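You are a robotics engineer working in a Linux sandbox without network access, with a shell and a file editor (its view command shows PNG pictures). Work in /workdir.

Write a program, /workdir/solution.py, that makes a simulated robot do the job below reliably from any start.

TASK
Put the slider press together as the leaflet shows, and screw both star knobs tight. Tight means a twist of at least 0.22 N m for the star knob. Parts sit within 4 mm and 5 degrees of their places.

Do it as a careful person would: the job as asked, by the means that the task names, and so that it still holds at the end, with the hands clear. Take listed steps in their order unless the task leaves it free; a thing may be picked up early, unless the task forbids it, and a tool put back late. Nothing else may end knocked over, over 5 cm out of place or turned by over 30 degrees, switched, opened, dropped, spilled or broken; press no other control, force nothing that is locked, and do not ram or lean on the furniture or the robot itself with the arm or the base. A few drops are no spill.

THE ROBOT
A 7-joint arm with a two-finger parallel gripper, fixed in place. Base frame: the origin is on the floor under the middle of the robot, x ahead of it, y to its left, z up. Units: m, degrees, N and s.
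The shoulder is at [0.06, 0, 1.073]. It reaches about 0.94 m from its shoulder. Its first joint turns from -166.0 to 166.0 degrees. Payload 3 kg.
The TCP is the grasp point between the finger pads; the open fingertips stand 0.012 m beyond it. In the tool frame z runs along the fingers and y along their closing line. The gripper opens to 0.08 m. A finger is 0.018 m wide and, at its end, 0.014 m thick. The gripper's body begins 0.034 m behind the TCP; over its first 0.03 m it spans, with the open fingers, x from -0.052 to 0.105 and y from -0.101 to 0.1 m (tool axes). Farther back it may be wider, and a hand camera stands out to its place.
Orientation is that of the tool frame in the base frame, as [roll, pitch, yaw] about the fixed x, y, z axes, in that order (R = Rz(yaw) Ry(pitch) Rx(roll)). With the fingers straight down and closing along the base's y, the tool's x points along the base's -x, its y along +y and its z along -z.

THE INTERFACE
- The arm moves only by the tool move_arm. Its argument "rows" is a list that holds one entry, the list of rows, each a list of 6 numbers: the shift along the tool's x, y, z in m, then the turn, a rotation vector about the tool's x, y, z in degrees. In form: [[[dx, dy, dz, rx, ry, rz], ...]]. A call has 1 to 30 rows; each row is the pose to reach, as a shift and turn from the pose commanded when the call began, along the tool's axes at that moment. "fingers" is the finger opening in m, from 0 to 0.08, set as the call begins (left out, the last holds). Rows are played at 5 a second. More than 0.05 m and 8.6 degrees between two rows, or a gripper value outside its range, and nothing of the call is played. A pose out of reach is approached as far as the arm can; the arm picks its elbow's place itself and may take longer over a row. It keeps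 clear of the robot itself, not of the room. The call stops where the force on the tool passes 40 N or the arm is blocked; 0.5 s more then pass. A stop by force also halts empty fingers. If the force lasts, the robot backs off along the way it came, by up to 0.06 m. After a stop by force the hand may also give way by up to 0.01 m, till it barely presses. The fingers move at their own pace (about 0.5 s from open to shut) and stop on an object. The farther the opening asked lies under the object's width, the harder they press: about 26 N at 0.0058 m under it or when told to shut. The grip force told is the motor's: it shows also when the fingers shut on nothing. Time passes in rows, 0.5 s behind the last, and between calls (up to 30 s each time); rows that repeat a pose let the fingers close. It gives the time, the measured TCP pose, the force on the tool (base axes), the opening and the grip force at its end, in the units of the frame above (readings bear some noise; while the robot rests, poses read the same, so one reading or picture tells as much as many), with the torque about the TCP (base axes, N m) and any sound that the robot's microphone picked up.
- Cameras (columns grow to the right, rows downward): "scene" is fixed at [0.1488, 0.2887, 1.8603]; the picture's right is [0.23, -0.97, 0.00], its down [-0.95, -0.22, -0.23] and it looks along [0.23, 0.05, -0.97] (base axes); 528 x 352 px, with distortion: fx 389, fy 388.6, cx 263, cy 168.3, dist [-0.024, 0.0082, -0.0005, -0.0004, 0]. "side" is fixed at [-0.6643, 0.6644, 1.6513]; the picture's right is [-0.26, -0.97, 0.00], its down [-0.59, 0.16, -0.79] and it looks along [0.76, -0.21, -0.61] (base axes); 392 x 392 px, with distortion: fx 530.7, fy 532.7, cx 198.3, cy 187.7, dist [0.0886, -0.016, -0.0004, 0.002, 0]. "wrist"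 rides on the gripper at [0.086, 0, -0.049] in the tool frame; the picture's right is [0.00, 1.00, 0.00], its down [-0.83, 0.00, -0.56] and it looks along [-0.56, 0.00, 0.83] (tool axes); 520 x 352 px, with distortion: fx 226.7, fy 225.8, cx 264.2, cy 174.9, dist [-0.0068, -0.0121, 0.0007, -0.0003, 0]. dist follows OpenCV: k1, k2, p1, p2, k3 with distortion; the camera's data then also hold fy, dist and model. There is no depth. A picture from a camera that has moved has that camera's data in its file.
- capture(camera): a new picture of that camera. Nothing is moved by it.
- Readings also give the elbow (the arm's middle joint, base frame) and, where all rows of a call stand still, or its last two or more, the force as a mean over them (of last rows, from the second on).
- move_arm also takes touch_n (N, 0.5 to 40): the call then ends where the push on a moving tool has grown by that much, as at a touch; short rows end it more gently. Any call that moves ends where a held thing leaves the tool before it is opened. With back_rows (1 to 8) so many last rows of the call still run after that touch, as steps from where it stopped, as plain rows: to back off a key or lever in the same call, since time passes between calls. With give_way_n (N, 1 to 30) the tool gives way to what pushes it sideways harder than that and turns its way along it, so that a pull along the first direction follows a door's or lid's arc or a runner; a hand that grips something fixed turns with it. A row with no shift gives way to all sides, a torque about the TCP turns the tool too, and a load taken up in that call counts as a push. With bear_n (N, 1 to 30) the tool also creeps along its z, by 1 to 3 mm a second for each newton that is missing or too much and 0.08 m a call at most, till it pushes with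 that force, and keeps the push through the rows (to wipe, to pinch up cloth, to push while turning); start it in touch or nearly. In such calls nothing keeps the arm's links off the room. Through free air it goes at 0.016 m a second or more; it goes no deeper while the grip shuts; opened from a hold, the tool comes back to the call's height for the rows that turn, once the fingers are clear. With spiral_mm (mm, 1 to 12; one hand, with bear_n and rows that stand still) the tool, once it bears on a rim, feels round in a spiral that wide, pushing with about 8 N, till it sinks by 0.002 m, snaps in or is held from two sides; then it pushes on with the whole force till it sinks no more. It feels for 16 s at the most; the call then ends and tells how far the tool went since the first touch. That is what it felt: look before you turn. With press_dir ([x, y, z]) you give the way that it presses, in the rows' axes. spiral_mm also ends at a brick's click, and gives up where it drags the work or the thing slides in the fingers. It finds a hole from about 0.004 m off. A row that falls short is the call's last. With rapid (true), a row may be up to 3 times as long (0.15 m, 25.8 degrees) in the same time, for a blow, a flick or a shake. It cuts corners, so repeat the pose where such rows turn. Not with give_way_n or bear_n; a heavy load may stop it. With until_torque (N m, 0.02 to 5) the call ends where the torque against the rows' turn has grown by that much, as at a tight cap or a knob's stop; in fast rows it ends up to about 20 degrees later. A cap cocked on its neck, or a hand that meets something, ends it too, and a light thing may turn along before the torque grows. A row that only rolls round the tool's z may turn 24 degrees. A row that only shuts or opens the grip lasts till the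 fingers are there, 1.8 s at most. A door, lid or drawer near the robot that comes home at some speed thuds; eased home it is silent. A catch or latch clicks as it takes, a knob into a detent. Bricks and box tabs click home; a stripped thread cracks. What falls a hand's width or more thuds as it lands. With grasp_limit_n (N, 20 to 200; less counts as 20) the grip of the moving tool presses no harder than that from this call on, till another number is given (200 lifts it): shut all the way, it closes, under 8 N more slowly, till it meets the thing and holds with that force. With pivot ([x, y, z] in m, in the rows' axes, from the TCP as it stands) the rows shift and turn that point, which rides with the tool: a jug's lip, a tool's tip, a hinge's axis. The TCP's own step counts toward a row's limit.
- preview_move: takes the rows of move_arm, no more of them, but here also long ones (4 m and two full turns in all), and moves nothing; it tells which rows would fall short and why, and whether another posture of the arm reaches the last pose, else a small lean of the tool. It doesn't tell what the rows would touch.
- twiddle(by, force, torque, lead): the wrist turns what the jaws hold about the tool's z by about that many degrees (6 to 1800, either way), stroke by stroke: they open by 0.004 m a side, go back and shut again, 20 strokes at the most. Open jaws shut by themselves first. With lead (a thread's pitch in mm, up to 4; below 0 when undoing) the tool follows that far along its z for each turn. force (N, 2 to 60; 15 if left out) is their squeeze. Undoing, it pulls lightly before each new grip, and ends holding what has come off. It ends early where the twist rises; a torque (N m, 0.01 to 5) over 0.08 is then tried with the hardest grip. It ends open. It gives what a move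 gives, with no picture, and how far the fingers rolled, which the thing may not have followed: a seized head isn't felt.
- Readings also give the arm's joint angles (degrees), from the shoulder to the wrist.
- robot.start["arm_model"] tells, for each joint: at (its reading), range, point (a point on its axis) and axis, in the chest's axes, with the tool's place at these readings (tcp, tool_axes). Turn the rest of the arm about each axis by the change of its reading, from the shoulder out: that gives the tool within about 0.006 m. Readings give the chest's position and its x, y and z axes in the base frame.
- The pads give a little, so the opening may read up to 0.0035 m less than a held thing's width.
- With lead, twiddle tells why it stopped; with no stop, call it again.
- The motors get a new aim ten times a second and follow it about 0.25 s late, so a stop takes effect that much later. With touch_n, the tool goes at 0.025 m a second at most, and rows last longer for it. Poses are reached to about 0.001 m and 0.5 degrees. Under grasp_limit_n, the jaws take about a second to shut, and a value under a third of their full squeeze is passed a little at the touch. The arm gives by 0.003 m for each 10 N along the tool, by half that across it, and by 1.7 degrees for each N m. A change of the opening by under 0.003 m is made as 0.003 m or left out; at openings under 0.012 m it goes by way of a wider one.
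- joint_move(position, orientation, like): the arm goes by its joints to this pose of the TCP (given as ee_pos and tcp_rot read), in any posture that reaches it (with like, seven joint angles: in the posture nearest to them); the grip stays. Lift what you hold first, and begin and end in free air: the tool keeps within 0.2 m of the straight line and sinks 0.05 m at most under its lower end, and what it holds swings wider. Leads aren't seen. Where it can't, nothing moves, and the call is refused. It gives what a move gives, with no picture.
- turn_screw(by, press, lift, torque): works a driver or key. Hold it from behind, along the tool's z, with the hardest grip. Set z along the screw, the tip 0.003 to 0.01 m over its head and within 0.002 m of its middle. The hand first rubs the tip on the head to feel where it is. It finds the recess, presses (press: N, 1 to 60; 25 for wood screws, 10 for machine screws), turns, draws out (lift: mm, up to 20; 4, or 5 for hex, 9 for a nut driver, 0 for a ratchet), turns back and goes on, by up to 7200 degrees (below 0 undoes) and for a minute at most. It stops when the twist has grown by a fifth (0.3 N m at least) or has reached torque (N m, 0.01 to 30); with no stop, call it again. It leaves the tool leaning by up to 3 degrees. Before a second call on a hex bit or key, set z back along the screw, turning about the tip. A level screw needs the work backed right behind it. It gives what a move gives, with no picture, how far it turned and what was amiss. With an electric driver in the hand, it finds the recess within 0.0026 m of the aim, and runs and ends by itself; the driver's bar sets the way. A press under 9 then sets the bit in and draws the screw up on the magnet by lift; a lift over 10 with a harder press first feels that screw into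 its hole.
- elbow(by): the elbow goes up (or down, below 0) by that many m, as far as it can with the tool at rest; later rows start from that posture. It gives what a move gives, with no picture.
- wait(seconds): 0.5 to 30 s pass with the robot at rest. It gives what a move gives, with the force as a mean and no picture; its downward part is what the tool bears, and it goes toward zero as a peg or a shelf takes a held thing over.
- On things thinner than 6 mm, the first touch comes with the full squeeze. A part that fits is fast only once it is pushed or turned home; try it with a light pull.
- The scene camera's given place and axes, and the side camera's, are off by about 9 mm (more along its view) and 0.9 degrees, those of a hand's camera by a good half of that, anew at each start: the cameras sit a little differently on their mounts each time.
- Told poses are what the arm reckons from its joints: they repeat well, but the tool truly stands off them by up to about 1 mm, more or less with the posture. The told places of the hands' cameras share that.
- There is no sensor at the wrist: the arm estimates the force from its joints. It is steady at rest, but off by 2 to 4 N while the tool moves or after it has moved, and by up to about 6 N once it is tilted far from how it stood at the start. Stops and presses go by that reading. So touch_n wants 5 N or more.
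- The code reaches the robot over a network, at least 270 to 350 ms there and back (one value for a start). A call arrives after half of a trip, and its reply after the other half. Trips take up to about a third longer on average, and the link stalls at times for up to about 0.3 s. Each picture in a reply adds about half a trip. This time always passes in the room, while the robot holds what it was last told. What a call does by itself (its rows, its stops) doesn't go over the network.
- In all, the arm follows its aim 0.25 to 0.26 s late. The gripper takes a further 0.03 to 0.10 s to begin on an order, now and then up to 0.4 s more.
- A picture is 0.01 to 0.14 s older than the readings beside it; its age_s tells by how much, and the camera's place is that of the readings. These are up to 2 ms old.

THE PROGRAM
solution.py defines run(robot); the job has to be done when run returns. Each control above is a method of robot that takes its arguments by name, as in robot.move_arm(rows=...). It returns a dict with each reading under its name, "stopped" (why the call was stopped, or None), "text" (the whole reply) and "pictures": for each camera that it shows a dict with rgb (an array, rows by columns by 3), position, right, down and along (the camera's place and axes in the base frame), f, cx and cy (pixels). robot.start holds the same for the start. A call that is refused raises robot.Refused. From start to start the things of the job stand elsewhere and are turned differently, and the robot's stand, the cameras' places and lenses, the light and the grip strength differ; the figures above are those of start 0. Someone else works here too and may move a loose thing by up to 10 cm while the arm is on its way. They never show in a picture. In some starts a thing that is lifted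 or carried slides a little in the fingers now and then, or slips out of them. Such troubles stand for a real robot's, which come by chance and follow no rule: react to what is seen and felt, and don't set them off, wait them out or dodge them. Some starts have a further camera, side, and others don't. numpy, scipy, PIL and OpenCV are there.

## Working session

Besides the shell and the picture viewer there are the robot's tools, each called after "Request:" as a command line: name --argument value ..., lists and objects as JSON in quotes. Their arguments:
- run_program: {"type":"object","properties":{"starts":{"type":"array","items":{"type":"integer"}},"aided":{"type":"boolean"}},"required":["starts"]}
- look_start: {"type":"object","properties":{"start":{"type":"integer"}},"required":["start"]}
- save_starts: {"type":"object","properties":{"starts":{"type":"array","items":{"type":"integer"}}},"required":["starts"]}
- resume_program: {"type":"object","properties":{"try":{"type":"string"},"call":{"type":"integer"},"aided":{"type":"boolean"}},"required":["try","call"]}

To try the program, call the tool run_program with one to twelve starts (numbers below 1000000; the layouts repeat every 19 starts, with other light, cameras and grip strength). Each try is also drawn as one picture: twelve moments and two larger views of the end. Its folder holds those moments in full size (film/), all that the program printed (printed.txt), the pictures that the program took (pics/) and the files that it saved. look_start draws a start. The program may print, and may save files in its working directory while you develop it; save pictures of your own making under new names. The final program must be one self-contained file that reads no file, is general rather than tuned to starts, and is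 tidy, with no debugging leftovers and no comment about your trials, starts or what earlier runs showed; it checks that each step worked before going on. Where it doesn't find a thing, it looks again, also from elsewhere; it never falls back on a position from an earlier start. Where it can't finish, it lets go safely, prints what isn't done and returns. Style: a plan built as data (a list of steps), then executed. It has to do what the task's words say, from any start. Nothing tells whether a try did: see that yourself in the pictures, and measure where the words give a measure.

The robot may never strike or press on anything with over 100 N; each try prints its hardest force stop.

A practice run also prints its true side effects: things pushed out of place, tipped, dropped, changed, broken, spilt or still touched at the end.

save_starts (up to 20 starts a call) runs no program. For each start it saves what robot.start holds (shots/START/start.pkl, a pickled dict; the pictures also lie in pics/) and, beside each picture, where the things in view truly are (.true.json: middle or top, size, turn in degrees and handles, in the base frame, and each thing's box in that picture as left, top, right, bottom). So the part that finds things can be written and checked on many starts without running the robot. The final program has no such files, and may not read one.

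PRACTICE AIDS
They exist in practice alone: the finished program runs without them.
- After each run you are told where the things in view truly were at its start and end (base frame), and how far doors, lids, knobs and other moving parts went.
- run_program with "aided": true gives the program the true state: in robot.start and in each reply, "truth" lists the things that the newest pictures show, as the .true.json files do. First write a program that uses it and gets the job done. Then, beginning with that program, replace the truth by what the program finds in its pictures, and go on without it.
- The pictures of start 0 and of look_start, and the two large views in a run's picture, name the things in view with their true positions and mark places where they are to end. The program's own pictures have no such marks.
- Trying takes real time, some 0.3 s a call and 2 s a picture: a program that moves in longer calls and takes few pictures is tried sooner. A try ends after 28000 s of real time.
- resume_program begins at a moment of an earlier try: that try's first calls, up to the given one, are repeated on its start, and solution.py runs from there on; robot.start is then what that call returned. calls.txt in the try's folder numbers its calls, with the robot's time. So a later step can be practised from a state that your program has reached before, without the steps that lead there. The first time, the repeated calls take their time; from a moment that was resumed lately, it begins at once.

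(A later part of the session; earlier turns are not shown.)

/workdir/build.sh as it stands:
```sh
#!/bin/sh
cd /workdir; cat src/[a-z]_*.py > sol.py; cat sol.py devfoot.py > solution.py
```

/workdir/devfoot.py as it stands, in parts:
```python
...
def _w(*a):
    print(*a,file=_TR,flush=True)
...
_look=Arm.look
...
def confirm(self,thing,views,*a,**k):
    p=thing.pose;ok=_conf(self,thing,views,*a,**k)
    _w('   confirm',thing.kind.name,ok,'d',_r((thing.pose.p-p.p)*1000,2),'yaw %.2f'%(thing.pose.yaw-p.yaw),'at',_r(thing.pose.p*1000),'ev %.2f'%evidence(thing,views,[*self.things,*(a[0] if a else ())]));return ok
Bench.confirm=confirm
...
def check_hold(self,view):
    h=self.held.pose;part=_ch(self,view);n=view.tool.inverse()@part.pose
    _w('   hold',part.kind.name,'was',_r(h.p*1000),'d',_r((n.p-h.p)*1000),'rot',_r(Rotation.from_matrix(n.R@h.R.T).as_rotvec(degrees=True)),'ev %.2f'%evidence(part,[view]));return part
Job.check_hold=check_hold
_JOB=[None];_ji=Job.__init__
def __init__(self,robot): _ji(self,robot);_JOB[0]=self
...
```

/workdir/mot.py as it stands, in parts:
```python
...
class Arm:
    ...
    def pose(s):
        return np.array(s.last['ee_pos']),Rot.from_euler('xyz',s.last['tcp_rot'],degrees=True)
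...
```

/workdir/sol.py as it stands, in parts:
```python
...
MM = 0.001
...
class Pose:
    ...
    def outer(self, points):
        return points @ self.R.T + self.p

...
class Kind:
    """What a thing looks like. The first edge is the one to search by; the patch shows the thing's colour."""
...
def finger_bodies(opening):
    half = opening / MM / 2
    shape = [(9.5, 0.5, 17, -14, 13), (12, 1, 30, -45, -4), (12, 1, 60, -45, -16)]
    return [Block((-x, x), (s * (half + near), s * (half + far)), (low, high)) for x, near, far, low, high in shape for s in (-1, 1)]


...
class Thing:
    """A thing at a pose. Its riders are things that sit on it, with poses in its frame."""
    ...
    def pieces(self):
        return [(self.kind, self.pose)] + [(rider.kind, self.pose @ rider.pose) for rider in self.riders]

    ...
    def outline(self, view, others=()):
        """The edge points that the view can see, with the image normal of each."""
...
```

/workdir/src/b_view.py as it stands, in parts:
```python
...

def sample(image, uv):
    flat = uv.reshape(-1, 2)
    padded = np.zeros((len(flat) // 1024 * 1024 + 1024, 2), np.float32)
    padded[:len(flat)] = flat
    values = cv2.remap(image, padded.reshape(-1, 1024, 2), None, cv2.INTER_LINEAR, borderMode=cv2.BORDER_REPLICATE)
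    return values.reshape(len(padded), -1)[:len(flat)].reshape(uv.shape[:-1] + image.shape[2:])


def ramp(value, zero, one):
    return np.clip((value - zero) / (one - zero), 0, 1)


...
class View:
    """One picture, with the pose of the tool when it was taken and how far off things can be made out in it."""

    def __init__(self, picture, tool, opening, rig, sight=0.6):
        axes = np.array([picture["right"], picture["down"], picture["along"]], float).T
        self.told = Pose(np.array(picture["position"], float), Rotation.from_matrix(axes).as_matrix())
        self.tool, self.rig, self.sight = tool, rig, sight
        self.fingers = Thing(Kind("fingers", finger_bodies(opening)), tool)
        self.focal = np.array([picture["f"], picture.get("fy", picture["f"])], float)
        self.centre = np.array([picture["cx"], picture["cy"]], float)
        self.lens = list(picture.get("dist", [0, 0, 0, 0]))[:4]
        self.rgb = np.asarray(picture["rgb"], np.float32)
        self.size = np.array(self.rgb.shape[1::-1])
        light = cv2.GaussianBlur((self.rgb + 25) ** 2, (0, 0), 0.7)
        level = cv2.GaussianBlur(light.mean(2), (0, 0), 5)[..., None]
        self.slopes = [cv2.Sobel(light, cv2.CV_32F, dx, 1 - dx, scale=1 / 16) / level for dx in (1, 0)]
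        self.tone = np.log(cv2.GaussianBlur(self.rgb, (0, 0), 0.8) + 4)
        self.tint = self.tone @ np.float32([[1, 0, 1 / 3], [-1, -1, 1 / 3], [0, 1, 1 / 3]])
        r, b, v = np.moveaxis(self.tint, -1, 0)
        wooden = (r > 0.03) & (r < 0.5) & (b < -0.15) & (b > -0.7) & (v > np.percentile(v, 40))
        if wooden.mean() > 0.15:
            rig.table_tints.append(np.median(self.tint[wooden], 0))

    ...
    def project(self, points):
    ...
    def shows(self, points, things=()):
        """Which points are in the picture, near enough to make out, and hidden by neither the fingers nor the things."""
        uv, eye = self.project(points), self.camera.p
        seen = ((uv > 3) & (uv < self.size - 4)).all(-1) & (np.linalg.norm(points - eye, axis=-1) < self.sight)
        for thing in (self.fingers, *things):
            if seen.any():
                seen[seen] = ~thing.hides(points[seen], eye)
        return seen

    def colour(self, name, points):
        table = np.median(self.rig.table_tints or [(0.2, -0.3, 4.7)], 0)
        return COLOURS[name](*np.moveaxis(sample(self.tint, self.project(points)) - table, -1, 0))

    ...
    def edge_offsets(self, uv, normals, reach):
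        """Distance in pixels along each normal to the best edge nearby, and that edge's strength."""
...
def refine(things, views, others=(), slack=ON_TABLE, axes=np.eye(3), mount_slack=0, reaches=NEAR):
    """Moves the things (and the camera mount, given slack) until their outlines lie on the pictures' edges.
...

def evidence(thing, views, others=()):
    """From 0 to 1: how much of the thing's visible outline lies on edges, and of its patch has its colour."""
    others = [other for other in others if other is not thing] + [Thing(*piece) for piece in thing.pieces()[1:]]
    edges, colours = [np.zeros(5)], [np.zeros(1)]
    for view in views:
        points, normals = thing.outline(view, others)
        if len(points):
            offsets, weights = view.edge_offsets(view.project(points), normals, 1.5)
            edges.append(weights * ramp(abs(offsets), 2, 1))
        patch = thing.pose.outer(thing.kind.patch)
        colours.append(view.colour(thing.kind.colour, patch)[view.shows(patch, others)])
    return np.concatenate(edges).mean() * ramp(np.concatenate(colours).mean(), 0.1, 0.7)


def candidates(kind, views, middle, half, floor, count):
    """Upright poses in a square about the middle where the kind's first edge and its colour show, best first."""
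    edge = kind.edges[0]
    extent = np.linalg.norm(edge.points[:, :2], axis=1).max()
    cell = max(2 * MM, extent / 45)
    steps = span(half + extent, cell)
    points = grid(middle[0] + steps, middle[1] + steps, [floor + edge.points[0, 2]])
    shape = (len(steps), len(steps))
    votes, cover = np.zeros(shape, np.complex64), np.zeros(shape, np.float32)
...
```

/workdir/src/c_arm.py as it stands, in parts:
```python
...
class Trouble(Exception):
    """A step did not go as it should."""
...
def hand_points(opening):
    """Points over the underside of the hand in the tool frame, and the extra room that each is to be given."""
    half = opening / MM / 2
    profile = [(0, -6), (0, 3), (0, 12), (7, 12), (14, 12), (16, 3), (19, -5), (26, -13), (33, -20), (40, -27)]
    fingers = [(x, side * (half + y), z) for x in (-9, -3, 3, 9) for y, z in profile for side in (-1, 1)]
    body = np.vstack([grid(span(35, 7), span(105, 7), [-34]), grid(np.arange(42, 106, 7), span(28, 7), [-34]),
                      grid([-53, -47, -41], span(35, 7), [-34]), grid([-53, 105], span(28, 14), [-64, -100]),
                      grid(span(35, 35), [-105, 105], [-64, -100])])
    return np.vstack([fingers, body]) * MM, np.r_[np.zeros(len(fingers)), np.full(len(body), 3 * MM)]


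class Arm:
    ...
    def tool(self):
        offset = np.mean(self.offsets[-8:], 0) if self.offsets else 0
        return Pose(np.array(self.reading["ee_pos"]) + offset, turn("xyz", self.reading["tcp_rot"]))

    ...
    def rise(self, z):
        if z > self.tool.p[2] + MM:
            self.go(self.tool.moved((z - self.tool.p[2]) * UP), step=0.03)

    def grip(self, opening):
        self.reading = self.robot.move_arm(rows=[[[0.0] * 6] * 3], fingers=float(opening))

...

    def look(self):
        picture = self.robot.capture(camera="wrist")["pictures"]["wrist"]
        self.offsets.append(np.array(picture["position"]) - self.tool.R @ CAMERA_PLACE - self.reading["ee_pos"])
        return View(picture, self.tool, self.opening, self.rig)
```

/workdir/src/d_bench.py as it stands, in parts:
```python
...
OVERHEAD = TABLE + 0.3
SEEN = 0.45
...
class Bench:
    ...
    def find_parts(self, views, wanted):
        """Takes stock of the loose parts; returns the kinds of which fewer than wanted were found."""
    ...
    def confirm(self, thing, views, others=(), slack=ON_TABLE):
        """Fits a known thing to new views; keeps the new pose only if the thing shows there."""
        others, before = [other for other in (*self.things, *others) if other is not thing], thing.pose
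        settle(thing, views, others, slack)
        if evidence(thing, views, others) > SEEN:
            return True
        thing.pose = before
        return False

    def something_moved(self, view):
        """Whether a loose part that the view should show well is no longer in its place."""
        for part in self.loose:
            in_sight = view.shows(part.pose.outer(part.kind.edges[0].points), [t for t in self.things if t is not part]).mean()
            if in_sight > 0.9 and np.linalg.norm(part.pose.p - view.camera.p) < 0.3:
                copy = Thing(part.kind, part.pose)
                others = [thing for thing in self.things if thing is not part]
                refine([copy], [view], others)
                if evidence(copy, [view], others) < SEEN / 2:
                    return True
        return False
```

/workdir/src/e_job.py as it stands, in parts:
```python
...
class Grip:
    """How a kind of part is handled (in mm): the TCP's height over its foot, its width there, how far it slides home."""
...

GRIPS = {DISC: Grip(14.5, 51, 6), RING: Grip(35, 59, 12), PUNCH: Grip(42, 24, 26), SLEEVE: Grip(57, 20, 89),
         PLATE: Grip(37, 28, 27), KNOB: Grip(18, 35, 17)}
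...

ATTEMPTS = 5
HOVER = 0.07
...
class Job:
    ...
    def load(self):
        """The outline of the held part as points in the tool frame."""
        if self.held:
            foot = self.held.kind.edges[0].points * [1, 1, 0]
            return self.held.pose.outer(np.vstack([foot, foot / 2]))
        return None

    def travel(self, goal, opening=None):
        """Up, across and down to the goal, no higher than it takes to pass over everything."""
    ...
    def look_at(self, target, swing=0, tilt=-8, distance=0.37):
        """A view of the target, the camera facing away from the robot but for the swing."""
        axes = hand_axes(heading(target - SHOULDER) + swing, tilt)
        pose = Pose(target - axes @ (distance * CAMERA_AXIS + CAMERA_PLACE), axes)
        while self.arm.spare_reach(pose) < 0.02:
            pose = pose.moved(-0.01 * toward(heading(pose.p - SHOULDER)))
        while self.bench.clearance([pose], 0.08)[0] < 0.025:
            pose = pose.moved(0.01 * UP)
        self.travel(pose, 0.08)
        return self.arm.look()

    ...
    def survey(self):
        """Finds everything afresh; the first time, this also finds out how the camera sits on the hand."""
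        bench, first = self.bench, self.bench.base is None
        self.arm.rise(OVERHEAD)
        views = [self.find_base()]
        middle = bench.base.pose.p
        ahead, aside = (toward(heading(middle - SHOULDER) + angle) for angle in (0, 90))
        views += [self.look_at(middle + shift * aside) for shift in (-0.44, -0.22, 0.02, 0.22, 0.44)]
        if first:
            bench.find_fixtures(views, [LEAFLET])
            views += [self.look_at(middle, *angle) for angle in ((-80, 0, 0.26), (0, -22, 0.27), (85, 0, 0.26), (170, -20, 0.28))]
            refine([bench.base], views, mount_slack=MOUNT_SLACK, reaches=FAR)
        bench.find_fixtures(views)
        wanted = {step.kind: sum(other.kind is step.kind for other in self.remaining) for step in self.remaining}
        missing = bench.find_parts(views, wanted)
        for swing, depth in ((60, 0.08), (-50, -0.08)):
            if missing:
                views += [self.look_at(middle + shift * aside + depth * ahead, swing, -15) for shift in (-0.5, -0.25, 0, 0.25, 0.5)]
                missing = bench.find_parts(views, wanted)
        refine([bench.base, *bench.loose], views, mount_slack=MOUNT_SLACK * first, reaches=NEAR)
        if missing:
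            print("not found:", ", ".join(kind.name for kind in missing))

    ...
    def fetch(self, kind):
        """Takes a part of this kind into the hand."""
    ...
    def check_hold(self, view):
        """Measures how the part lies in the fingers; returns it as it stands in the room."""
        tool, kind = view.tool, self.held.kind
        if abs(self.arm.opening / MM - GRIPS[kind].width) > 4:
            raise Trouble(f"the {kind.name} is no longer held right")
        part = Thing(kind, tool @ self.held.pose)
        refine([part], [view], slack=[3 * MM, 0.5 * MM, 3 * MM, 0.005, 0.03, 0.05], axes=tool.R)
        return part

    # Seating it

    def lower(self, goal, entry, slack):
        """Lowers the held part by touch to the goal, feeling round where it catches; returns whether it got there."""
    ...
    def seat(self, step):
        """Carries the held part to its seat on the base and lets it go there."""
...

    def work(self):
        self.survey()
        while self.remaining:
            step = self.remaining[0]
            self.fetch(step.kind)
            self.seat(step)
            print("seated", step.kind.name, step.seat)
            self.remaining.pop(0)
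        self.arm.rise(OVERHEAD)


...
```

View /workdir/v/a.png

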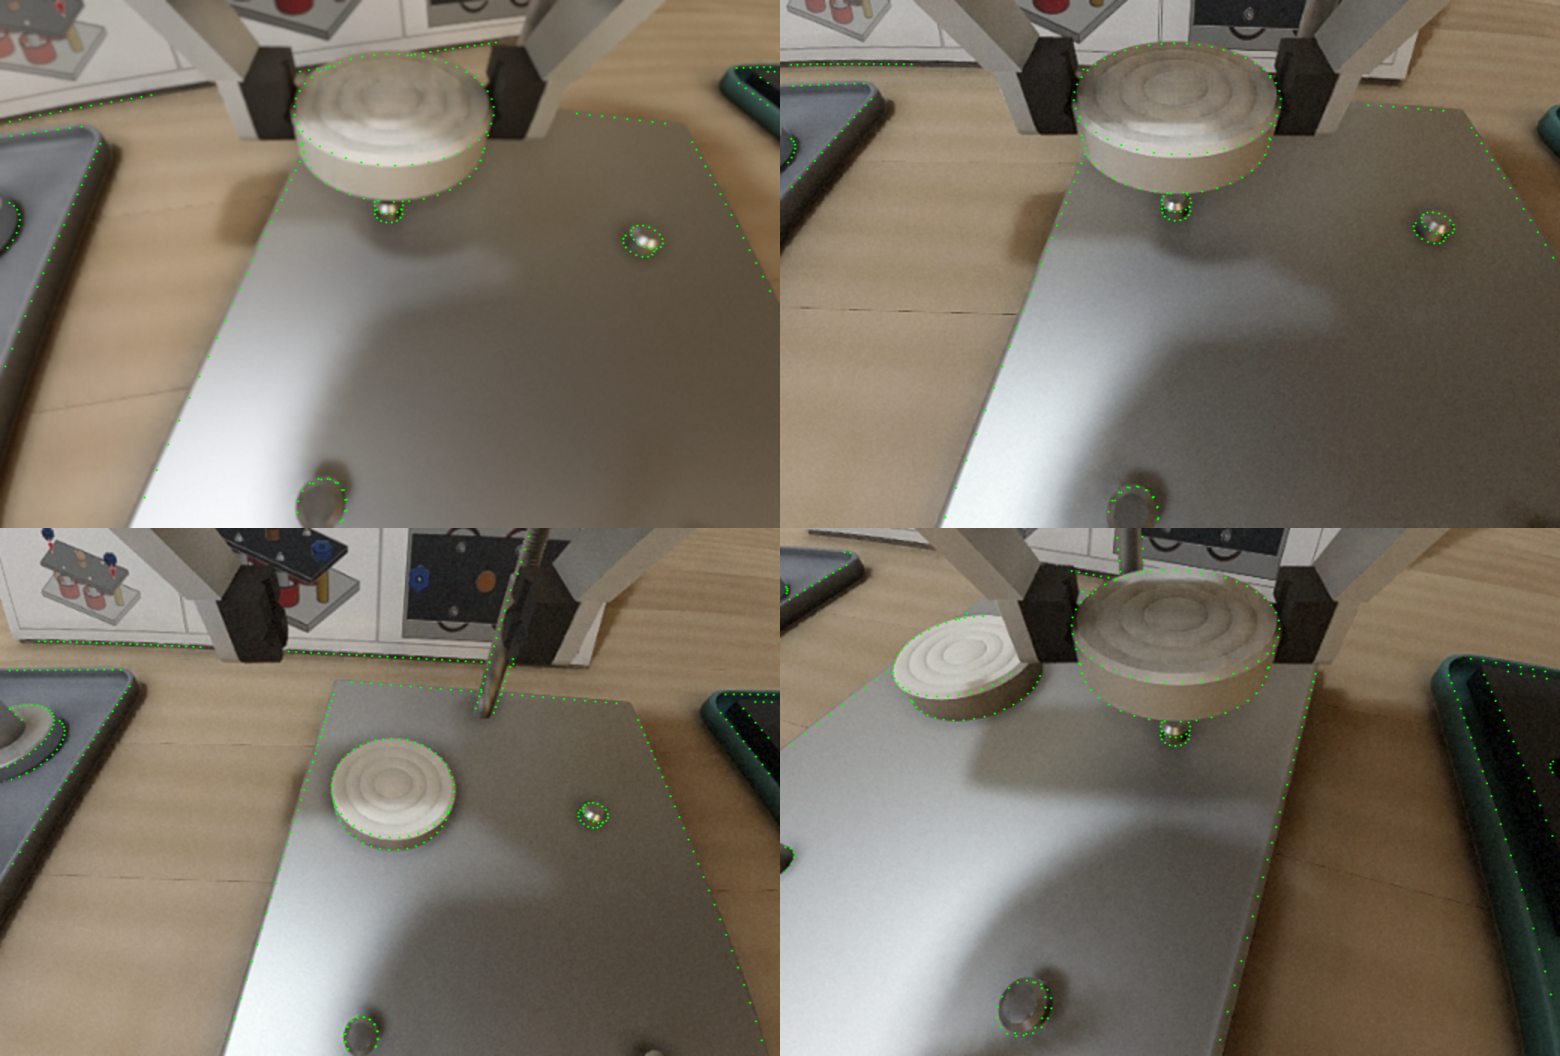

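```bash
cd /workdir; python - <<'E'
s=open('src/b_view.py').read()
a=s.index('def evidence(');b=s.index('def candidates(')
s=s[:a]+'''def outline_fit(thing, views, others=()):
    """From 0 to 1: how much of the thing's visible outline lies on edges."""
    edges = [np.zeros(5)]
    for view in views:
        points, normals = thing.outline(view, others)
        if len(points):
            offsets, weights = view.edge_offsets(view.project(points), normals, 1.5)
            edges.append(weights * ramp(abs(offsets), 2, 1))
    return np.concatenate(edges).mean()


def evidence(thing, views, others=()):
    """The outline's fit, lessened where the thing's patch does not have its colour."""
    others = [other for other in others if other is not thing] + [Thing(*piece) for piece in thing.pieces()[1:]]
    patch = thing.pose.outer(thing.kind.patch)
    colours = [view.colour(thing.kind.colour, patch)[view.shows(patch, others)] for view in views]
    return outline_fit(thing, views, others) * ramp(np.concatenate([[0], *colours]).mean(), 0.1, 0.7)


'''+s[b:]
s=s.replace('''    """One picture, with the pose of the tool when it was taken and how far off things can be made out in it."""

    def __init__(self, picture, tool, opening, rig, sight=0.6):''','''    """One picture of the hand camera, with the pose of the tool and what the fingers held when it was taken."""

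    def __init__(self, picture, tool, opening, rig, held=None):''')
s=s.replace('''self.tool, self.rig, self.sight = tool, rig, sight
        self.fingers = Thing(Kind("fingers", finger_bodies(opening)), tool)''','''self.tool, self.rig = tool, rig
        self.fingers = Thing(Kind("fingers", finger_bodies(opening)), tool, [held] if held else [])''')
s=s.replace('< self.sight)','< SIGHT)')
s=s.replace('''def sample(image, uv):''','''SIGHT = 0.6


def sample(image, uv):''')
open('src/b_view.py','w').write(s)

s=open('src/c_arm.py').read()
s=s.replace('def look(self):','def look(self, held=None):').replace('self.opening, self.rig)','self.opening, self.rig, held)')
s=s.replace('np.full(len(body), 3 * MM)','np.full(len(body), 1.5 * MM)')
open('src/c_arm.py','w').write(s)

s=open('src/d_bench.py').read()
s=s.replace('''        if evidence(thing, views, others) > SEEN:
            return True''','''        if outline_fit(thing, views, others) > SEEN:
            return True''')
s=s.replace('if evidence(copy, [view], others) < SEEN / 2:','if outline_fit(copy, [view], others) < 0.7 * SEEN:')
open('src/d_bench.py','w').write(s)

s=open('src/e_job.py').read()
s=s.replace('SLEEVE: Grip(57, 20, 89)','SLEEVE: Grip(59, 20, 89)')
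s=s.replace('''        self.travel(pose, 0.08)
        return self.arm.look()''','''        self.travel(pose, None if self.held else 0.08)
        return self.arm.look(self.held)''')
s=s.replace('''        missing = bench.find_parts(views, wanted)
        for swing''','''        if self.held:
            wanted[self.held.kind] -= 1
        missing = bench.find_parts(views, wanted)
        for swing''')
s=s.replace('''        refine([part], [view], slack=[3 * MM, 0.5 * MM, 3 * MM, 0.005, 0.03, 0.05], axes=tool.R)
        return part
''','''        refine([part], [view], slack=[3 * MM, 0.5 * MM, 3 * MM, 0.005, 0.03, 0.05], axes=tool.R)
        return part

    def holding(self):
        return self.held and abs(self.arm.opening / MM - GRIPS[self.held.kind].width) < 4
''')
a=s.index('    def work(self):')
s=s[:a]+'''    def recover(self):
        """Gets the hand clear after trouble and takes stock anew."""
        if not self.holding():
            self.held = None
            self.arm.grip(min(self.arm.opening + 8 * MM, 0.08))
        self.survey()

    def work(self):
        self.survey()
        while self.remaining:
            step = self.remaining[0]
            for attempt in range(ATTEMPTS):
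                try:
                    if attempt:
                        self.recover()
                    if not self.held:
                        self.fetch(step.kind)
                    self.seat(step)
                    break
                except Trouble as trouble:
                    print(f"{step.kind.name}: {trouble}")
            else:
                raise Trouble("giving up")
            self.remaining.pop(0)
        self.arm.rise(OVERHEAD)


def run(robot):
    try:
        Job(robot).work()
    except Trouble as trouble:
        print("not done:", trouble)
'''
s=s.replace('ATTEMPTS = 5','ATTEMPTS = 2')
open('src/e_job.py','w').write(s)

s=open('devfoot.py').read()
s=s.replace('def look(self):\n    v=_look(self)','def look(self,*a):\n    v=_look(self,*a)')
s=s.replace("'ev %.2f'%evidence(thing,views,[*self.things,*(a[0] if a else ())])","'ev %.2f'%outline_fit(thing,views,[*self.things,*(a[0] if a else ())])").replace("'ev %.2f'%evidence(part,[view])","'ev %.2f'%outline_fit(part,[view])")
s=s.replace("_JOB=[None]","""_ti=Trouble.__init__
def _tinit(self,*a):
    _ti(self,*a);_w('!!! TROUBLE',*a)
Trouble.__init__=_tinit
_JOB=[None]""")
open('devfoot.py','w').write(s)
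E
./build.sh; python -c "import sol"
```

```text
(no output)
```

Request:
run_program --starts '[0,9,18,3]' --aided true

```text
start 0: the program ran to its end; ended at 969 s after 386 calls; force stops 0; side effects: none; picture: runs/014_start0/film.png
truly, at the start (base frame, m): press base middle [0.497, 0.385, 0.793], turned -140.0 degrees; floor disc middle [0.072, 0.673, 0.746], turned 72.0 degrees; mould ring middle [0.19, 0.668, 0.763], turned -45.0 degrees; patty punch middle [0.38, 0.623, 0.778], turned -45.0 degrees; floor disc middle [0.235, 0.479, 0.75], turned -45.0 degrees; mould ring middle [0.308, 0.551, 0.763], turned -45.0 degrees; patty punch middle [0.601, 0.183, 0.778], turned -117.0 degrees; floor disc middle [0.261, 0.619, 0.75], turned 19.0 degrees; mould ring middle [0.262, 0.74, 0.763], turned -45.0 degrees; patty punch middle [0.675, 0.15, 0.778], turned -42.0 degrees; floor disc middle [0.141, 0.594, 0.75], turned 69.0 degrees; mould ring middle [0.321, 0.682, 0.763], turned -45.0 degrees; patty punch middle [0.752, 0.092, 0.778], turned -28.0 degrees; pressure plate middle [0.75, 0.234, 0.767], turned -42.0 degrees; spacer sleeve middle [0.581, 0.093, 0.775], turned -121.0 degrees; spacer sleeve middle [0.717, 0.016, 0.775], turned 100.0 degrees
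truly, at the end (base frame, m): press base middle [0.495, 0.385, 0.793], turned -140.0 degrees; floor disc middle [0.435, 0.39, 0.764], turned -15.0 degrees; mould ring middle [0.557, 0.38, 0.777], turned -75.0 degrees; patty punch middle [0.502, 0.446, 0.804], turned -73.0 degrees; floor disc middle [0.557, 0.381, 0.764], turned -93.0 degrees; mould ring middle [0.435, 0.39, 0.777], turned -102.0 degrees; patty punch middle [0.49, 0.323, 0.804], turned -99.0 degrees; floor disc middle [0.49, 0.324, 0.764], turned 84.0 degrees; mould ring middle [0.49, 0.324, 0.777], turned 26.0 degrees; patty punch middle [0.435, 0.39, 0.804], turned -25.0 degrees; floor disc middle [0.502, 0.447, 0.764], turned 19.0 degrees; mould ring middle [0.502, 0.447, 0.777], turned -113.0 degrees; patty punch middle [0.557, 0.38, 0.804], turned 10.0 degrees; pressure plate middle [0.495, 0.385, 0.843], turned 40.0 degrees; spacer sleeve middle [0.575, 0.451, 0.789], turned -97.0 degrees; spacer sleeve middle [0.415, 0.318, 0.789], turned 131.0 degrees

start 9: the program ran to its end; ended at 411 s after 255 calls; force stops 0; side effects: sp punch1 is still touched; picture: runs/014_start9/film.png
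truly, at the start (base frame, m): press base middle [0.578, 0.439, 0.793], turned 67.0 degrees; floor disc middle [0.224, 0.631, 0.75], turned -45.0 degrees; mould ring middle [0.186, 0.722, 0.759], turned -160.0 degrees; patty punch middle [0.486, 0.658, 0.778], turned -45.0 degrees; floor disc middle [0.342, 0.514, 0.75], turned -45.0 degrees; mould ring middle [0.414, 0.586, 0.763], turned -45.0 degrees; patty punch middle [0.798, -0.019, 0.774], turned -33.0 degrees; floor disc middle [0.355, 0.645, 0.75], turned -45.0 degrees; mould ring middle [0.315, 0.735, 0.763], turned 23.0 degrees; patty punch middle [0.761, 0.206, 0.778], turned -48.0 degrees; floor disc middle [0.283, 0.573, 0.75], turned -45.0 degrees; mould ring middle [0.427, 0.717, 0.763], turned -45.0 degrees; patty punch middle [0.817, 0.145, 0.778], turned -48.0 degrees; pressure plate middle [0.845, 0.282, 0.767], turned -48.0 degrees; spacer sleeve middle [0.894, 0.09, 0.771], turned 15.0 degrees; spacer sleeve middle [0.651, 0.161, 0.775], turned 31.0 degrees
truly, at the end (base frame, m): press base middle [0.578, 0.439, 0.793], turned 67.0 degrees; floor disc middle [0.521, 0.416, 0.764], turned -86.0 degrees; mould ring middle [0.558, 0.496, 0.777], turned 140.0 degrees; patty punch middle [0.486, 0.658, 0.778], turned -45.0 degrees; floor disc middle [0.601, 0.382, 0.764], turned -82.0 degrees; mould ring middle [0.522, 0.415, 0.777], turned -59.0 degrees; patty punch middle [0.56, 0.496, 0.805], turned 5.0 degrees; floor disc middle [0.636, 0.462, 0.764], turned -77.0 degrees; mould ring middle [0.636, 0.462, 0.777], turned 34.0 degrees; patty punch middle [0.761, 0.206, 0.778], turned -48.0 degrees; floor disc middle [0.557, 0.496, 0.764], turned -90.0 degrees; mould ring middle [0.602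, 0.382, 0.777], turned 50.0 degrees; patty punch middle [0.817, 0.145, 0.778], turned -48.0 degrees; pressure plate middle [0.845, 0.282, 0.767], turned -48.0 degrees; spacer sleeve middle [0.894, 0.09, 0.771], turned 15.0 degrees; spacer sleeve middle [0.651, 0.161, 0.775], turned 31.0 degrees
punch: the punch does not go home
punch: the punch does not go home
not done: giving up

start 18: the program ran to its end; ended at 152 s after 62 calls; force stops 0; side effects: sp disc2 is still touched; picture: runs/014_start18/film.png
truly, at the start (base frame, m): press base middle [0.532, 0.354, 0.793], turned -155.0 degrees; floor disc middle [0.268, 0.6, 0.75], turned -156.0 degrees; mould ring middle [0.126, 0.589, 0.759], turned 138.0 degrees; patty punch middle [0.45, 0.552, 0.778], turned -45.0 degrees; floor disc middle [0.28, 0.389, 0.75], turned -72.0 degrees; mould ring middle [0.378, 0.48, 0.763], turned -45.0 degrees; patty punch middle [0.925, 0.021, 0.774], turned -74.0 degrees; floor disc middle [0.32, 0.539, 0.75], turned -45.0 degrees; mould ring middle [0.222, 0.684, 0.759], turned -19.0 degrees; patty punch middle [0.718, 0.085, 0.778], turned 82.0 degrees; floor disc middle [0.223, 0.476, 0.75], turned -15.0 degrees; mould ring middle [0.383, 0.642, 0.763], turned -15.0 degrees; patty punch middle [0.761, 0.004, 0.778], turned -9.0 degrees; pressure plate middle [0.818, 0.175, 0.767], turned -45.0 degrees; spacer sleeve middle [0.677, 0.15, 0.775], turned -45.0 degrees; spacer sleeve middle [0.766, -0.108, 0.771], turned -150.0 degrees
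truly, at the end (base frame, m): press base middle [0.532, 0.354, 0.793], turned -155.0 degrees; floor disc middle [0.268, 0.6, 0.75], turned -156.0 degrees; mould ring middle [0.126, 0.589, 0.759], turned 138.0 degrees; patty punch middle [0.45, 0.552, 0.778], turned -45.0 degrees; floor disc middle [0.28, 0.389, 0.75], turned -72.0 degrees; mould ring middle [0.378, 0.48, 0.763], turned -45.0 degrees; patty punch middle [0.925, 0.021, 0.774], turned -74.0 degrees; floor disc middle [0.554, 0.411, 0.795], turned -95.0 degrees; mould ring middle [0.222, 0.684, 0.759], turned -19.0 degrees; patty punch middle [0.718, 0.085, 0.778], turned 82.0 degrees; floor disc middle [0.223, 0.476, 0.75], turned -15.0 degrees; mould ring middle [0.383, 0.642, 0.763], turned -15.0 degrees; patty punch middle [0.761, 0.004, 0.778], turned -9.0 degrees; pressure plate middle [0.818, 0.175, 0.767], turned -45.0 degrees; spacer sleeve middle [0.677, 0.15, 0.775], turned -45.0 degrees; spacer sleeve middle [0.766, -0.108, 0.771], turned -150.0 degrees
floor disc: the base has been moved
floor disc: the base has been moved
not done: giving up

start 3: the program ran to its end; ended at 1051 s after 418 calls; force stops 0; side effects: none; picture: runs/014_start3/film.png
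truly, at the start (base frame, m): press base middle [0.368, 0.436, 0.793], turned 73.0 degrees; floor disc middle [0.105, 0.716, 0.75], turned 114.0 degrees; mould ring middle [-0.01, 0.738, 0.759], turned -135.0 degrees; patty punch middle [0.274, 0.658, 0.778], turned -45.0 degrees; floor disc middle [0.129, 0.514, 0.75], turned -45.0 degrees; mould ring middle [0.202, 0.586, 0.763], turned -45.0 degrees; patty punch middle [0.505, 0.274, 0.778], turned -46.0 degrees; floor disc middle [0.143, 0.645, 0.75], turned -45.0 degrees; mould ring middle [0.156, 0.776, 0.763], turned -45.0 degrees; patty punch middle [0.593, -0.018, 0.774], turned -137.0 degrees; floor disc middle [-0.068, 0.677, 0.746], turned 53.0 degrees; mould ring middle [0.088, 0.584, 0.763], turned 128.0 degrees; patty punch middle [0.589, 0.112, 0.778], turned -20.0 degrees; pressure plate middle [0.644, 0.293, 0.767], turned -46.0 degrees; spacer sleeve middle [0.482, 0.193, 0.775], turned 22.0 degrees; spacer sleeve middle [0.542, 0.067, 0.775], turned -76.0 degrees
truly, at the end (base frame, m): press base middle [0.367, 0.437, 0.793], turned 73.0 degrees; floor disc middle [0.312, 0.407, 0.764], turned 90.0 degrees; mould ring middle [0.395, 0.384, 0.777], turned -55.0 degrees; patty punch middle [0.42, 0.467, 0.804], turned -61.0 degrees; floor disc middle [0.338, 0.491, 0.764], turned -64.0 degrees; mould ring middle [0.312, 0.407, 0.777], turned -77.0 degrees; patty punch middle [0.337, 0.492, 0.804], turned -15.0 degrees; floor disc middle [0.42, 0.466, 0.764], turned -74.0 degrees; mould ring middle [0.337, 0.491, 0.777], turned -65.0 degrees; patty punch middle [0.394, 0.384, 0.804], turned -66.0 degrees; floor disc middle [0.395, 0.383, 0.764], turned -8.0 degrees; mould ring middle [0.419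, 0.466, 0.777], turned 119.0 degrees; patty punch middle [0.313, 0.407, 0.804], turned 16.0 degrees; pressure plate middle [0.367, 0.437, 0.843], turned 73.0 degrees; spacer sleeve middle [0.337, 0.338, 0.789], turned 46.0 degrees; spacer sleeve middle [0.396, 0.536, 0.789], turned -33.0 degrees
floor disc: something has been moved
```

```bash
cd /workdir; ls runs | tail -5; grep -n -B6 -A3 "TROUBLE" runs/014_start3/trace.txt | cut -c1-230; echo ------; grep -E "confirm|hold" runs/014_start18/trace.txt; echo -----; grep -n -m1 -B32 "TROUBLE" runs/014_start9/trace.txt | cut -c1-215 | head -24
```

```text
013_start18
014_start0
014_start18
014_start3
014_start9
98-   confirm base True d [0.24, -0.06, 0.0] yaw -0.04 at [368.4, 437.0, 740.0] ev 0.62
99-#87 t158 fetch/travel/rise/go/move move_arm {'rows': '2:[0.1, -0.1, -34.6, -0.0, 0.0, -0.0]'} -> [313.1, 406.5, 877.0] [-179.9, 0.0, -103.9] F[-0.2, 0.1, 0.0] T[0.03, -0.15, 0.13] w60.3 g0 j[57.0, 8.0, 1.0, 142.0, -0.0, 30.0, -
100-#88 t161 fetch/travel/go/move move_arm {'rows': '11:[-171.1, 435.8, -0.6, -0.1, -0.0, -23.9]', 'fingers': 0.065} -> [-69.2, 678.0, 876.8] [-179.9, 0.0, -80.2] F[-1.4, -0.8, 0.4] T[0.21, -0.25, 0.13] w65.4 g0 j[89.0, 39.0, 14.0
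101-#89 t162 fetch/travel/go/move move_arm {'rows': '2:[0.8, -0.2, 52.5, -0.1, -0.0, -0.2]'} -> [-68.6, 677.6, 825.3] [-180.0, 0.0, -79.6] F[-0.8, -0.5, 0.7] T[0.03, -0.19, 0.14] w65.4 g0 j[89.0, 44.0, 14.0, 93.0, -13.0, 45.0, 8.0
102-#90 fetch/look/look capture
103-   confirm floor disc False d [0.0, 0.0, 0.0] yaw 0.00 at [-67.6, 677.7, 740.0] ev 0.10
104:!!! TROUBLE something has been moved
105-#91 t164 recover/grip move_arm {'rows': '3:[0.0, 0.0, 0.0, 0.0, 0.0, 0.0]', 'fingers': 0.07339999999999999} -> [-68.6, 677.2, 824.8] [-180.0, -0.1, -79.6] F[0.4, -0.5, 1.3] T[0.07, -0.07, 0.14] w73.4 g0 j[89.0, 44.0, 14.0, 93.
106-#92 t167 recover/survey/rise/go/move move_arm {'rows': '8:[0.4, -0.0, -215.0, 0.0, -0.0, -0.0]'} -> [-68.0, 676.9, 1039.1] [-180.0, -0.1, -79.6] F[-0.6, -0.5, 0.6] T[0.06, -0.21, 0.06] w73.4 g0 j[88.0, 27.0, 16.0, 86.0, -8.0, 
107-#93 t170 recover/survey/find_base/look_at/travel/go/move move_arm {'rows': '12:[374.3, -323.9, 28.5, -3.2, 7.5, 45.5]', 'fingers': 0.08} -> [317.3, 364.5, 1010.8] [179.9, -8.1, -125.6] F[-0.9, -0.2, -1.8] T[0.12, -0.15, 0.2] w
------
   confirm floor disc True d [-0.45, 0.17, 0.0] yaw 0.00 at [321.0, 538.4, 744.0] ev 0.81
   hold floor disc was [0.2, 0.0, 14.4] d [0.1, 0.5, -0.4] rot [-0.0, -1.5, -0.0] ev 0.71
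   confirm base False d [0.0, 0.0, 0.0] yaw 0.00 at [533.4, 353.5, 740.0] ev 0.30
   hold floor disc was [0.2, 0.0, 14.4] d [0.4, 0.4, -0.5] rot [-0.0, -1.3, -0.1] ev 0.73
   confirm base False d [0.0, 0.0, 0.0] yaw 0.00 at [533.4, 353.6, 740.0] ev 0.39
-----
210-#175 t297 seat/lower/go/move move_arm {'rows': '1:[0.3, 0.3, 8.9, -0.1, -0.1, 0.2]'} -> [556.5, 497.3, 841.7] [179.8, -0.2, -118.9] F[1.0, -0.5, 0.0] T[-0.07, -0.06, -0.02] w23.1 g35 j[33.0, 44.0, 14.0, 89.0, -1
211-#176 t300 seat/lower/move move_arm {'rows': '10:[0.1, 0.1, 32.9, 0.4, -0.1, -0.3]', 'touch_n': 8} -> [556.4, 497.5, 819.9] [-179.8, -0.1, -118.8] F[-0.3, 0.4, 0.4] T[-0.02, -0.12, 0.07] w23.1 g35 j[34.0, 46.0, 1
212-#177 t301 seat/lower/go/move move_arm {'rows': '1:[0.0, -0.0, -4.0, -0.0, 0.0, 0.0]'} -> [555.7, 496.1, 823.3] [-179.8, -0.2, -118.9] F[-0.4, 0.8, -1.2] T[-0.08, -0.23, -0.03] w23.1 g35 j[34.0, 46.0, 14.0, 89.0,
213-#178 t302 seat/lower/go/move move_arm {'rows': '1:[-2.0, -1.5, -0.0, 0.0, -0.1, -0.3]'} -> [557.9, 498.3, 823.1] [-179.8, -0.2, -118.4] F[-0.1, -0.1, -1.1] T[-0.07, -0.18, -0.12] w23.1 g35 j[34.0, 46.0, 14.0, 88
214-#179 t303 seat/lower/move move_arm {'rows': '5:[0.9, -0.6, 14.3, -0.0, -0.1, 0.2]', 'touch_n': 8} -> [558.5, 497.7, 819.6] [-179.8, -0.1, -118.3] F[-0.1, 0.2, 0.4] T[-0.15, -0.21, -0.01] w23.1 g35 j[34.0, 47.0, 
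215-#180 t304 seat/lower/go/move move_arm {'rows': '1:[0.0, -0.0, -4.0, -0.0, -0.0, -0.0]'} -> [558.0, 497.7, 823.3] [-179.8, -0.1, -118.3] F[-0.6, 0.6, -2.7] T[-0.14, -0.33, -0.12] w23.1 g35 j[34.0, 46.0, 14.0, 88.
216-#181 t305 seat/lower/go/move move_arm {'rows': '1:[-0.3, 2.2, -0.0, -0.0, 0.0, 0.3]'} -> [556.1, 498.5, 824.0] [-179.8, 0.4, -118.8] F[-0.1, 0.6, -3.6] T[-0.02, -0.12, -0.03] w23.1 g35 j[34.0, 46.0, 14.0, 89.0, 
217-#182 t307 seat/lower/move move_arm {'rows': '5:[-0.4, 0.2, 15.2, -0.0, 0.5, -0.2]', 'touch_n': 8} -> [556.4, 498.9, 819.7] [-179.8, -0.1, -118.8] F[0.2, -0.1, 0.2] T[-0.02, -0.1, 0.07] w23.1 g35 j[34.0, 47.0, 14
218-#183 t308 seat/lower/go/move move_arm {'rows': '1:[0.0, -0.0, -4.0, 0.0, 0.0, 0.0]'} -> [556.5, 498.8, 823.3] [-179.8, -0.2, -118.9] F[-0.6, 1.4, -1.8] T[-0.22, -0.08, 0.03] w23.1 g35 j[34.0, 46.0, 14.0, 88.0, -
219-#184 t309 seat/lower/go/move move_arm {'rows': '1:[2.4, 1.0, 0.0, 0.0, -0.1, -0.3]'} -> [554.1, 497.0, 823.5] [-179.8, -0.1, -118.4] F[0.0, 0.8, -1.3] T[-0.07, -0.05, -0.04] w23.1 g35 j[34.0, 46.0, 14.0, 89.0, -
220-#185 t311 seat/lower/move move_arm {'rows': '5:[-0.3, -0.1, 14.7, -0.0, 0.0, 0.2]', 'touch_n': 8} -> [554.7, 497.5, 819.5] [-179.8, -0.1, -118.3] F[0.3, 0.0, 0.3] T[-0.05, -0.04, 0.0] w23.1 g35 j[34.0, 46.0, 14.
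221-#186 t312 seat/lower/go/move move_arm {'rows': '1:[0.0, -0.0, -4.0, -0.0, -0.0, -0.0]'} -> [554.6, 497.2, 823.2] [-179.8, -0.2, -118.4] F[0.0, -1.1, -2.0] T[0.08, -0.04, -0.07] w23.1 g35 j[34.0, 46.0, 14.0, 89.0
222-#187 t313 seat/lower/go/move move_arm {'rows': '1:[0.8, -2.3, 0.0, -0.0, -0.1, 0.2]'} -> [556.3, 495.5, 823.5] [-179.8, -0.1, -118.9] F[-1.0, -0.3, -0.8] T[-0.01, -0.21, 0.0] w23.1 g35 j[34.0, 46.0, 14.0, 89.0, 
223-#188 t314 seat/lower/move move_arm {'rows': '5:[0.1, 0.1, 14.7, 0.0, -0.0, -0.3]', 'touch_n': 8} -> [556.8, 495.9, 819.6] [-179.8, -0.1, -118.8] F[-0.2, -1.2, 1.3] T[-0.05, -0.05, -0.04] w23.1 g35 j[34.0, 46.0, 
224-#189 t315 seat/lower/go/move move_arm {'rows': '1:[0.0, -0.0, -4.0, 0.0, 0.0, 0.0]'} -> [556.4, 495.5, 823.3] [-179.8, -0.2, -118.9] F[0.3, 0.5, -2.2] T[-0.06, -0.06, 0.0] w23.1 g36 j[34.0, 46.0, 14.0, 89.0, -14
225-#190 t316 seat/lower/go/move move_arm {'rows': '1:[-4.1, -0.7, -0.0, 0.0, -0.1, -0.3]'} -> [558.5, 498.3, 823.6] [-179.9, 0.2, -118.4] F[-1.5, 0.3, -1.7] T[-0.34, -0.09, -0.08] w23.1 g35 j[33.0, 46.0, 14.0, 88.0
226-#191 t318 seat/lower/move move_arm {'rows': '5:[-0.6, -0.2, 14.8, 0.1, 0.3, 0.2]', 'touch_n': 8} -> [558.5, 498.5, 819.9] [-179.8, 0.2, -118.4] F[-0.8, 0.4, 0.8] T[-0.25, -0.17, -0.02] w23.1 g35 j[34.0, 47.0, 14
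227-#192 t319 seat/lower/go/move move_arm {'rows': '1:[-0.0, -0.0, -4.0, 0.0, -0.0, 0.0]'} -> [558.4, 498.3, 823.3] [-179.8, 0.2, -118.4] F[0.2, 0.7, -3.0] T[-0.12, -0.07, 0.03] w23.1 g35 j[34.0, 46.0, 14.0, 88.0, -
228-#193 t320 seat/lower/go/move move_arm {'rows': '1:[-0.8, 2.9, -0.0, 0.0, 0.3, 0.2]'} -> [556.8, 500.4, 823.6] [-179.8, -0.5, -118.9] F[-0.3, -1.0, -2.0] T[-0.03, -0.13, -0.12] w23.1 g35 j[34.0, 46.0, 14.0, 88.0,
229-#194 t322 seat/lower/move move_arm {'rows': '5:[0.2, 0.6, 14.8, 0.0, -0.4, -0.3]', 'touch_n': 8} -> [556.3, 500.5, 820.1] [-179.7, -0.4, -118.9] F[0.6, -2.1, -0.3] T[-0.01, 0.01, -0.03] w23.1 g35 j[34.0, 47.0, 1
230-#195 t323 seat/lower/go/move move_arm {'rows': '1:[0.0, -0.0, -4.0, -0.0, -0.0, 0.0]'} -> [556.6, 500.7, 823.4] [-179.8, -0.5, -118.9] F[0.2, -2.8, -1.7] T[-0.23, -0.03, -0.08] w23.1 g36 j[34.0, 47.0, 14.0, 88.0
231-#196 t324 seat/lower/go/move move_arm {'rows': '1:[3.2, 1.8, 0.0, 0.0, -0.4, -0.3]'} -> [553.4, 498.8, 823.3] [-179.7, 0.4, -118.4] F[1.4, 0.1, -0.8] T[-0.07, -0.09, 0.02] w23.1 g35 j[34.0, 46.0, 14.0, 90.0, -14
232-#197 t325 seat/lower/move move_arm {'rows': '5:[0.1, 0.0, 14.5, -0.1, 0.5, 0.2]', 'touch_n': 8} -> [553.8, 498.9, 819.6] [-179.7, 0.3, -118.3] F[0.2, -0.4, 1.7] T[-0.16, -0.07, -0.06] w23.1 g35 j[34.0, 46.0, 14.
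233-#198 t326 seat/lower/go/move move_arm {'rows': '1:[-0.0, -0.0, -4.0, -0.0, 0.0, 0.0]'} -> [553.9, 498.9, 823.3] [-179.7, 0.2, -118.3] F[0.5, 0.6, -1.5] T[-0.13, -0.18, -0.04] w23.1 g35 j[34.0, 46.0, 14.0, 90.0, 
```

```bash
cd /workdir; grep -n "screw" runs/014_start0/trace.txt | cut -c1-330 | sed -n '1,8p;34,46p'; grep -c twiddle runs/014_start0/trace.txt
```

```text
355:#292 t492 seat/screw/let_go/grip move_arm {'rows': '3:[0.0, 0.0, 0.0, 0.0, 0.0, 0.0]', 'fingers': 0.044} -> [576.8, 452.2, 855.5] [180.0, 0.0, -118.2] F[-0.4, 2.8, 1.3] T[-0.03, 0.03, -0.06] w44.4 g0 j[25.0, 41.0, 19.0, 94.0, -17.0, 48.0, -11.0]  
356:#293 t493 seat/screw/go/move move_arm {'rows': '3:[0.0, 0.6, 0.0, 0.0, -0.0, -18.2]'} -> [576.4, 453.0, 855.5] [-180.0, -0.1, -100.0] F[-0.5, 0.5, 0.2] T[0.04, 0.0, 0.01] w44.4 g0 j[22.0, 42.0, 22.0, 94.0, -20.0, 49.0, -27.0]  
357:#294 t501 seat/screw/twiddle twiddle {'by': 120, 'lead': 1.25, 'torque': 0.3, 'force': 30} -> [577.3, 450.8, 855.1] [179.8, 0.1, 139.9] F[0.2, 1.8, 1.3] T[0.04, 0.25, 0.07] w53.7 g0 j[41.0, 39.0, -0.0, 95.0, 0.0, 46.0, 81.0]  {'fingers rolled': 120.0, 'strokes': 2}
358:#295 t505 seat/screw/go/move move_arm {'rows': '16:[1.8, 0.6, 0.0, 0.0, 0.3, -120.1]'} -> [576.1, 451.7, 855.4] [179.7, -0.3, -99.6] F[-2.2, 1.5, 3.2] T[0.12, 0.05, 0.01] w53.7 g0 j[23.0, 42.0, 22.0, 94.0, -19.0, 49.0, -28.0]  
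359:#296 t512 seat/screw/twiddle twiddle {'by': 120, 'lead': 1.25, 'torque': 0.3, 'force': 30} -> [577.0, 451.6, 855.3] [-179.7, -0.3, 140.0] F[0.8, 1.2, 1.0] T[-0.01, 0.26, 0.01] w53.7 g0 j[41.0, 39.0, -0.0, 94.0, 1.0, 47.0, 81.0]  {'fingers rolled': 120.0, 'strokes': 2}
360:#297 t516 seat/screw/go/move move_arm {'rows': '16:[1.1, 0.2, 0.6, 0.1, -0.5, -120.0]'} -> [576.1, 452.1, 854.7] [-179.5, -0.2, -100.0] F[-0.6, 0.5, -0.1] T[0.08, -0.04, -0.04] w53.7 g0 j[23.0, 41.0, 21.0, 94.0, -19.0, 48.0, -28.0]  
361:#298 t524 seat/screw/twiddle twiddle {'by': 120, 'lead': 1.25, 'torque': 0.3, 'force': 30} -> [576.6, 451.6, 853.9] [-179.7, 0.3, 139.9] F[0.9, -0.2, 1.2] T[0.26, 0.19, 0.16] w53.6 g0 j[42.0, 39.0, -1.0, 94.0, 1.0, 47.0, 81.0]  {'fingers rolled': 120.0, 'strokes': 2}
362:#299 t528 seat/screw/go/move move_arm {'rows': '16:[0.8, 0.4, -0.4, -0.5, -0.1, -120.1]'} -> [576.0, 452.6, 854.4] [-179.7, 0.3, -99.7] F[-0.6, 0.8, -0.3] T[0.01, -0.01, -0.09] w53.6 g0 j[23.0, 41.0, 21.0, 94.0, -19.0, 48.0, -28.0]  
388:#325 t682 seat/screw/go/move move_arm {'rows': '16:[0.2, 0.3, 0.1, 0.3, 0.1, -120.0]'} -> [575.5, 452.7, 849.0] [-179.7, -0.1, -99.9] F[-0.1, 0.0, 0.1] T[0.06, -0.1, -0.1] w52.4 g0 j[25.0, 41.0, 19.0, 94.0, -18.0, 47.0, -28.0]  
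389:#326 t690 seat/screw/twiddle twiddle {'by': 120, 'lead': 1.25, 'torque': 0.3, 'force': 30} -> [575.9, 452.3, 848.9] [-179.8, 0.2, 139.9] F[0.7, -0.5, 1.0] T[0.08, 0.08, -0.02] w53.4 g0 j[44.0, 40.0, -3.0, 94.0, 2.0, 46.0, 80.0]  {'fingers rolled': 120.0, 'strokes': 2}
390:#327 t694 seat/screw/go/move move_arm {'rows': '16:[-0.2, 0.3, 0.5, -0.3, -0.1, -120.1]'} -> [576.1, 451.4, 847.4] [-179.6, 0.1, -99.6] F[0.1, 0.3, 1.3] T[0.05, 0.01, -0.01] w53.4 g0 j[25.0, 41.0, 19.0, 94.0, -18.0, 47.0, -29.0]  
391:#328 t702 seat/screw/twiddle twiddle {'by': 120, 'lead': 1.25, 'torque': 0.3, 'force': 30} -> [575.4, 452.6, 847.3] [-179.9, 0.2, 140.1] F[-0.7, 2.0, 2.0] T[-0.14, -0.07, 0.03] w53.4 g0 j[44.0, 40.0, -3.0, 94.0, 2.0, 46.0, 80.0]  {'fingers rolled': 120.0, 'strokes': 2}
392:#329 t706 seat/screw/go/move move_arm {'rows': '16:[-0.8, 0.4, -0.7, -0.3, 0.0, -119.9]'} -> [576.8, 452.2, 848.3] [-179.9, 0.1, -99.6] F[1.4, 1.4, 0.3] T[0.03, 0.11, 0.04] w53.4 g0 j[25.0, 42.0, 19.0, 94.0, -17.0, 47.0, -29.0]  
393:#330 t718 seat/screw/twiddle twiddle {'by': 120, 'lead': 1.25, 'torque': 0.3, 'force': 30} -> [575.8, 452.6, 848.3] [180.0, 0.2, -120.4] F[1.5, 0.3, -1.3] T[0.07, 0.3, -0.1] w53.6 g0 j[28.0, 41.0, 16.0, 94.0, -14.0, 46.0, -10.0] the twist at the wrist rose to the torque asked for {'fingers rolled': 11.0, 'strokes': 2}
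412:#345 t742 seat/screw/let_go/grip move_arm {'rows': '3:[0.0, 0.0, 0.0, 0.0, 0.0, 0.0]', 'fingers': 0.044} -> [416.5, 319.2, 855.4] [179.6, 0.1, -119.6] F[1.0, -0.2, -1.2] T[0.12, 0.12, 0.01] w44.7 g0 j[18.0, 12.0, 22.0, 142.0, -9.0, 27.0, -12.0]  
413:#346 t743 seat/screw/go/move move_arm {'rows': '3:[0.3, -1.2, -0.1, 0.4, 0.2, -19.6]'} -> [417.7, 318.3, 855.3] [-179.9, 0.1, -99.7] F[-0.2, 3.5, 1.0] T[-0.34, 0.11, -0.06] w44.7 g0 j[15.0, 12.0, 25.0, 142.0, -12.0, 27.0, -30.0]  
414:#347 t751 seat/screw/twiddle twiddle {'by': 120, 'lead': 1.25, 'torque': 0.3, 'force': 30} -> [417.3, 317.6, 855.0] [180.0, 0.1, 140.0] F[-0.3, 1.0, 1.3] T[-0.04, 0.21, 0.15] w54.4 g0 j[33.0, 11.0, 8.0, 142.0, -4.0, 27.0, 84.0]  {'fingers rolled': 120.0, 'strokes': 2}
415:#348 t755 seat/screw/go/move move_arm {'rows': '16:[0.4, 0.6, -0.1, -0.1, 0.1, -120.0]'} -> [417.6, 317.9, 855.9] [179.9, 0.3, -99.9] F[-0.7, 2.3, 1.6] T[-0.21, -0.06, 0.07] w54.4 g0 j[15.0, 12.0, 25.0, 142.0, -11.0, 27.0, -31.0]  
416:#349 t762 seat/screw/twiddle twiddle {'by': 120, 'lead': 1.25, 'torque': 0.3, 'force': 30} -> [416.8, 318.0, 855.5] [179.8, 0.1, 139.8] F[-0.7, 0.8, 1.3] T[0.09, -0.07, -0.02] w54.4 g0 j[33.0, 11.0, 8.0, 142.0, -4.0, 27.0, 84.0]  {'fingers rolled': 120.0, 'strokes': 2}
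417:#350 t766 seat/screw/go/move move_arm {'rows': '16:[-0.2, 0.6, 0.8, 0.0, 0.3, -120.2]'} -> [417.3, 318.5, 854.2] [179.9, -0.2, -99.9] F[1.3, -1.4, 0.4] T[0.09, 0.15, -0.03] w54.4 g0 j[16.0, 13.0, 25.0, 141.0, -11.0, 28.0, -30.0]  
418:#351 t774 seat/screw/twiddle twiddle {'by': 120, 'lead': 1.25, 'torque': 0.3, 'force': 30} -> [417.3, 317.5, 853.8] [179.8, -0.1, 140.1] F[0.6, 2.2, 0.2] T[-0.15, 0.19, 0.0] w54.4 g0 j[33.0, 12.0, 8.0, 142.0, -3.0, 27.0, 84.0]  {'fingers rolled': 120.0, 'strokes': 2}
38
```

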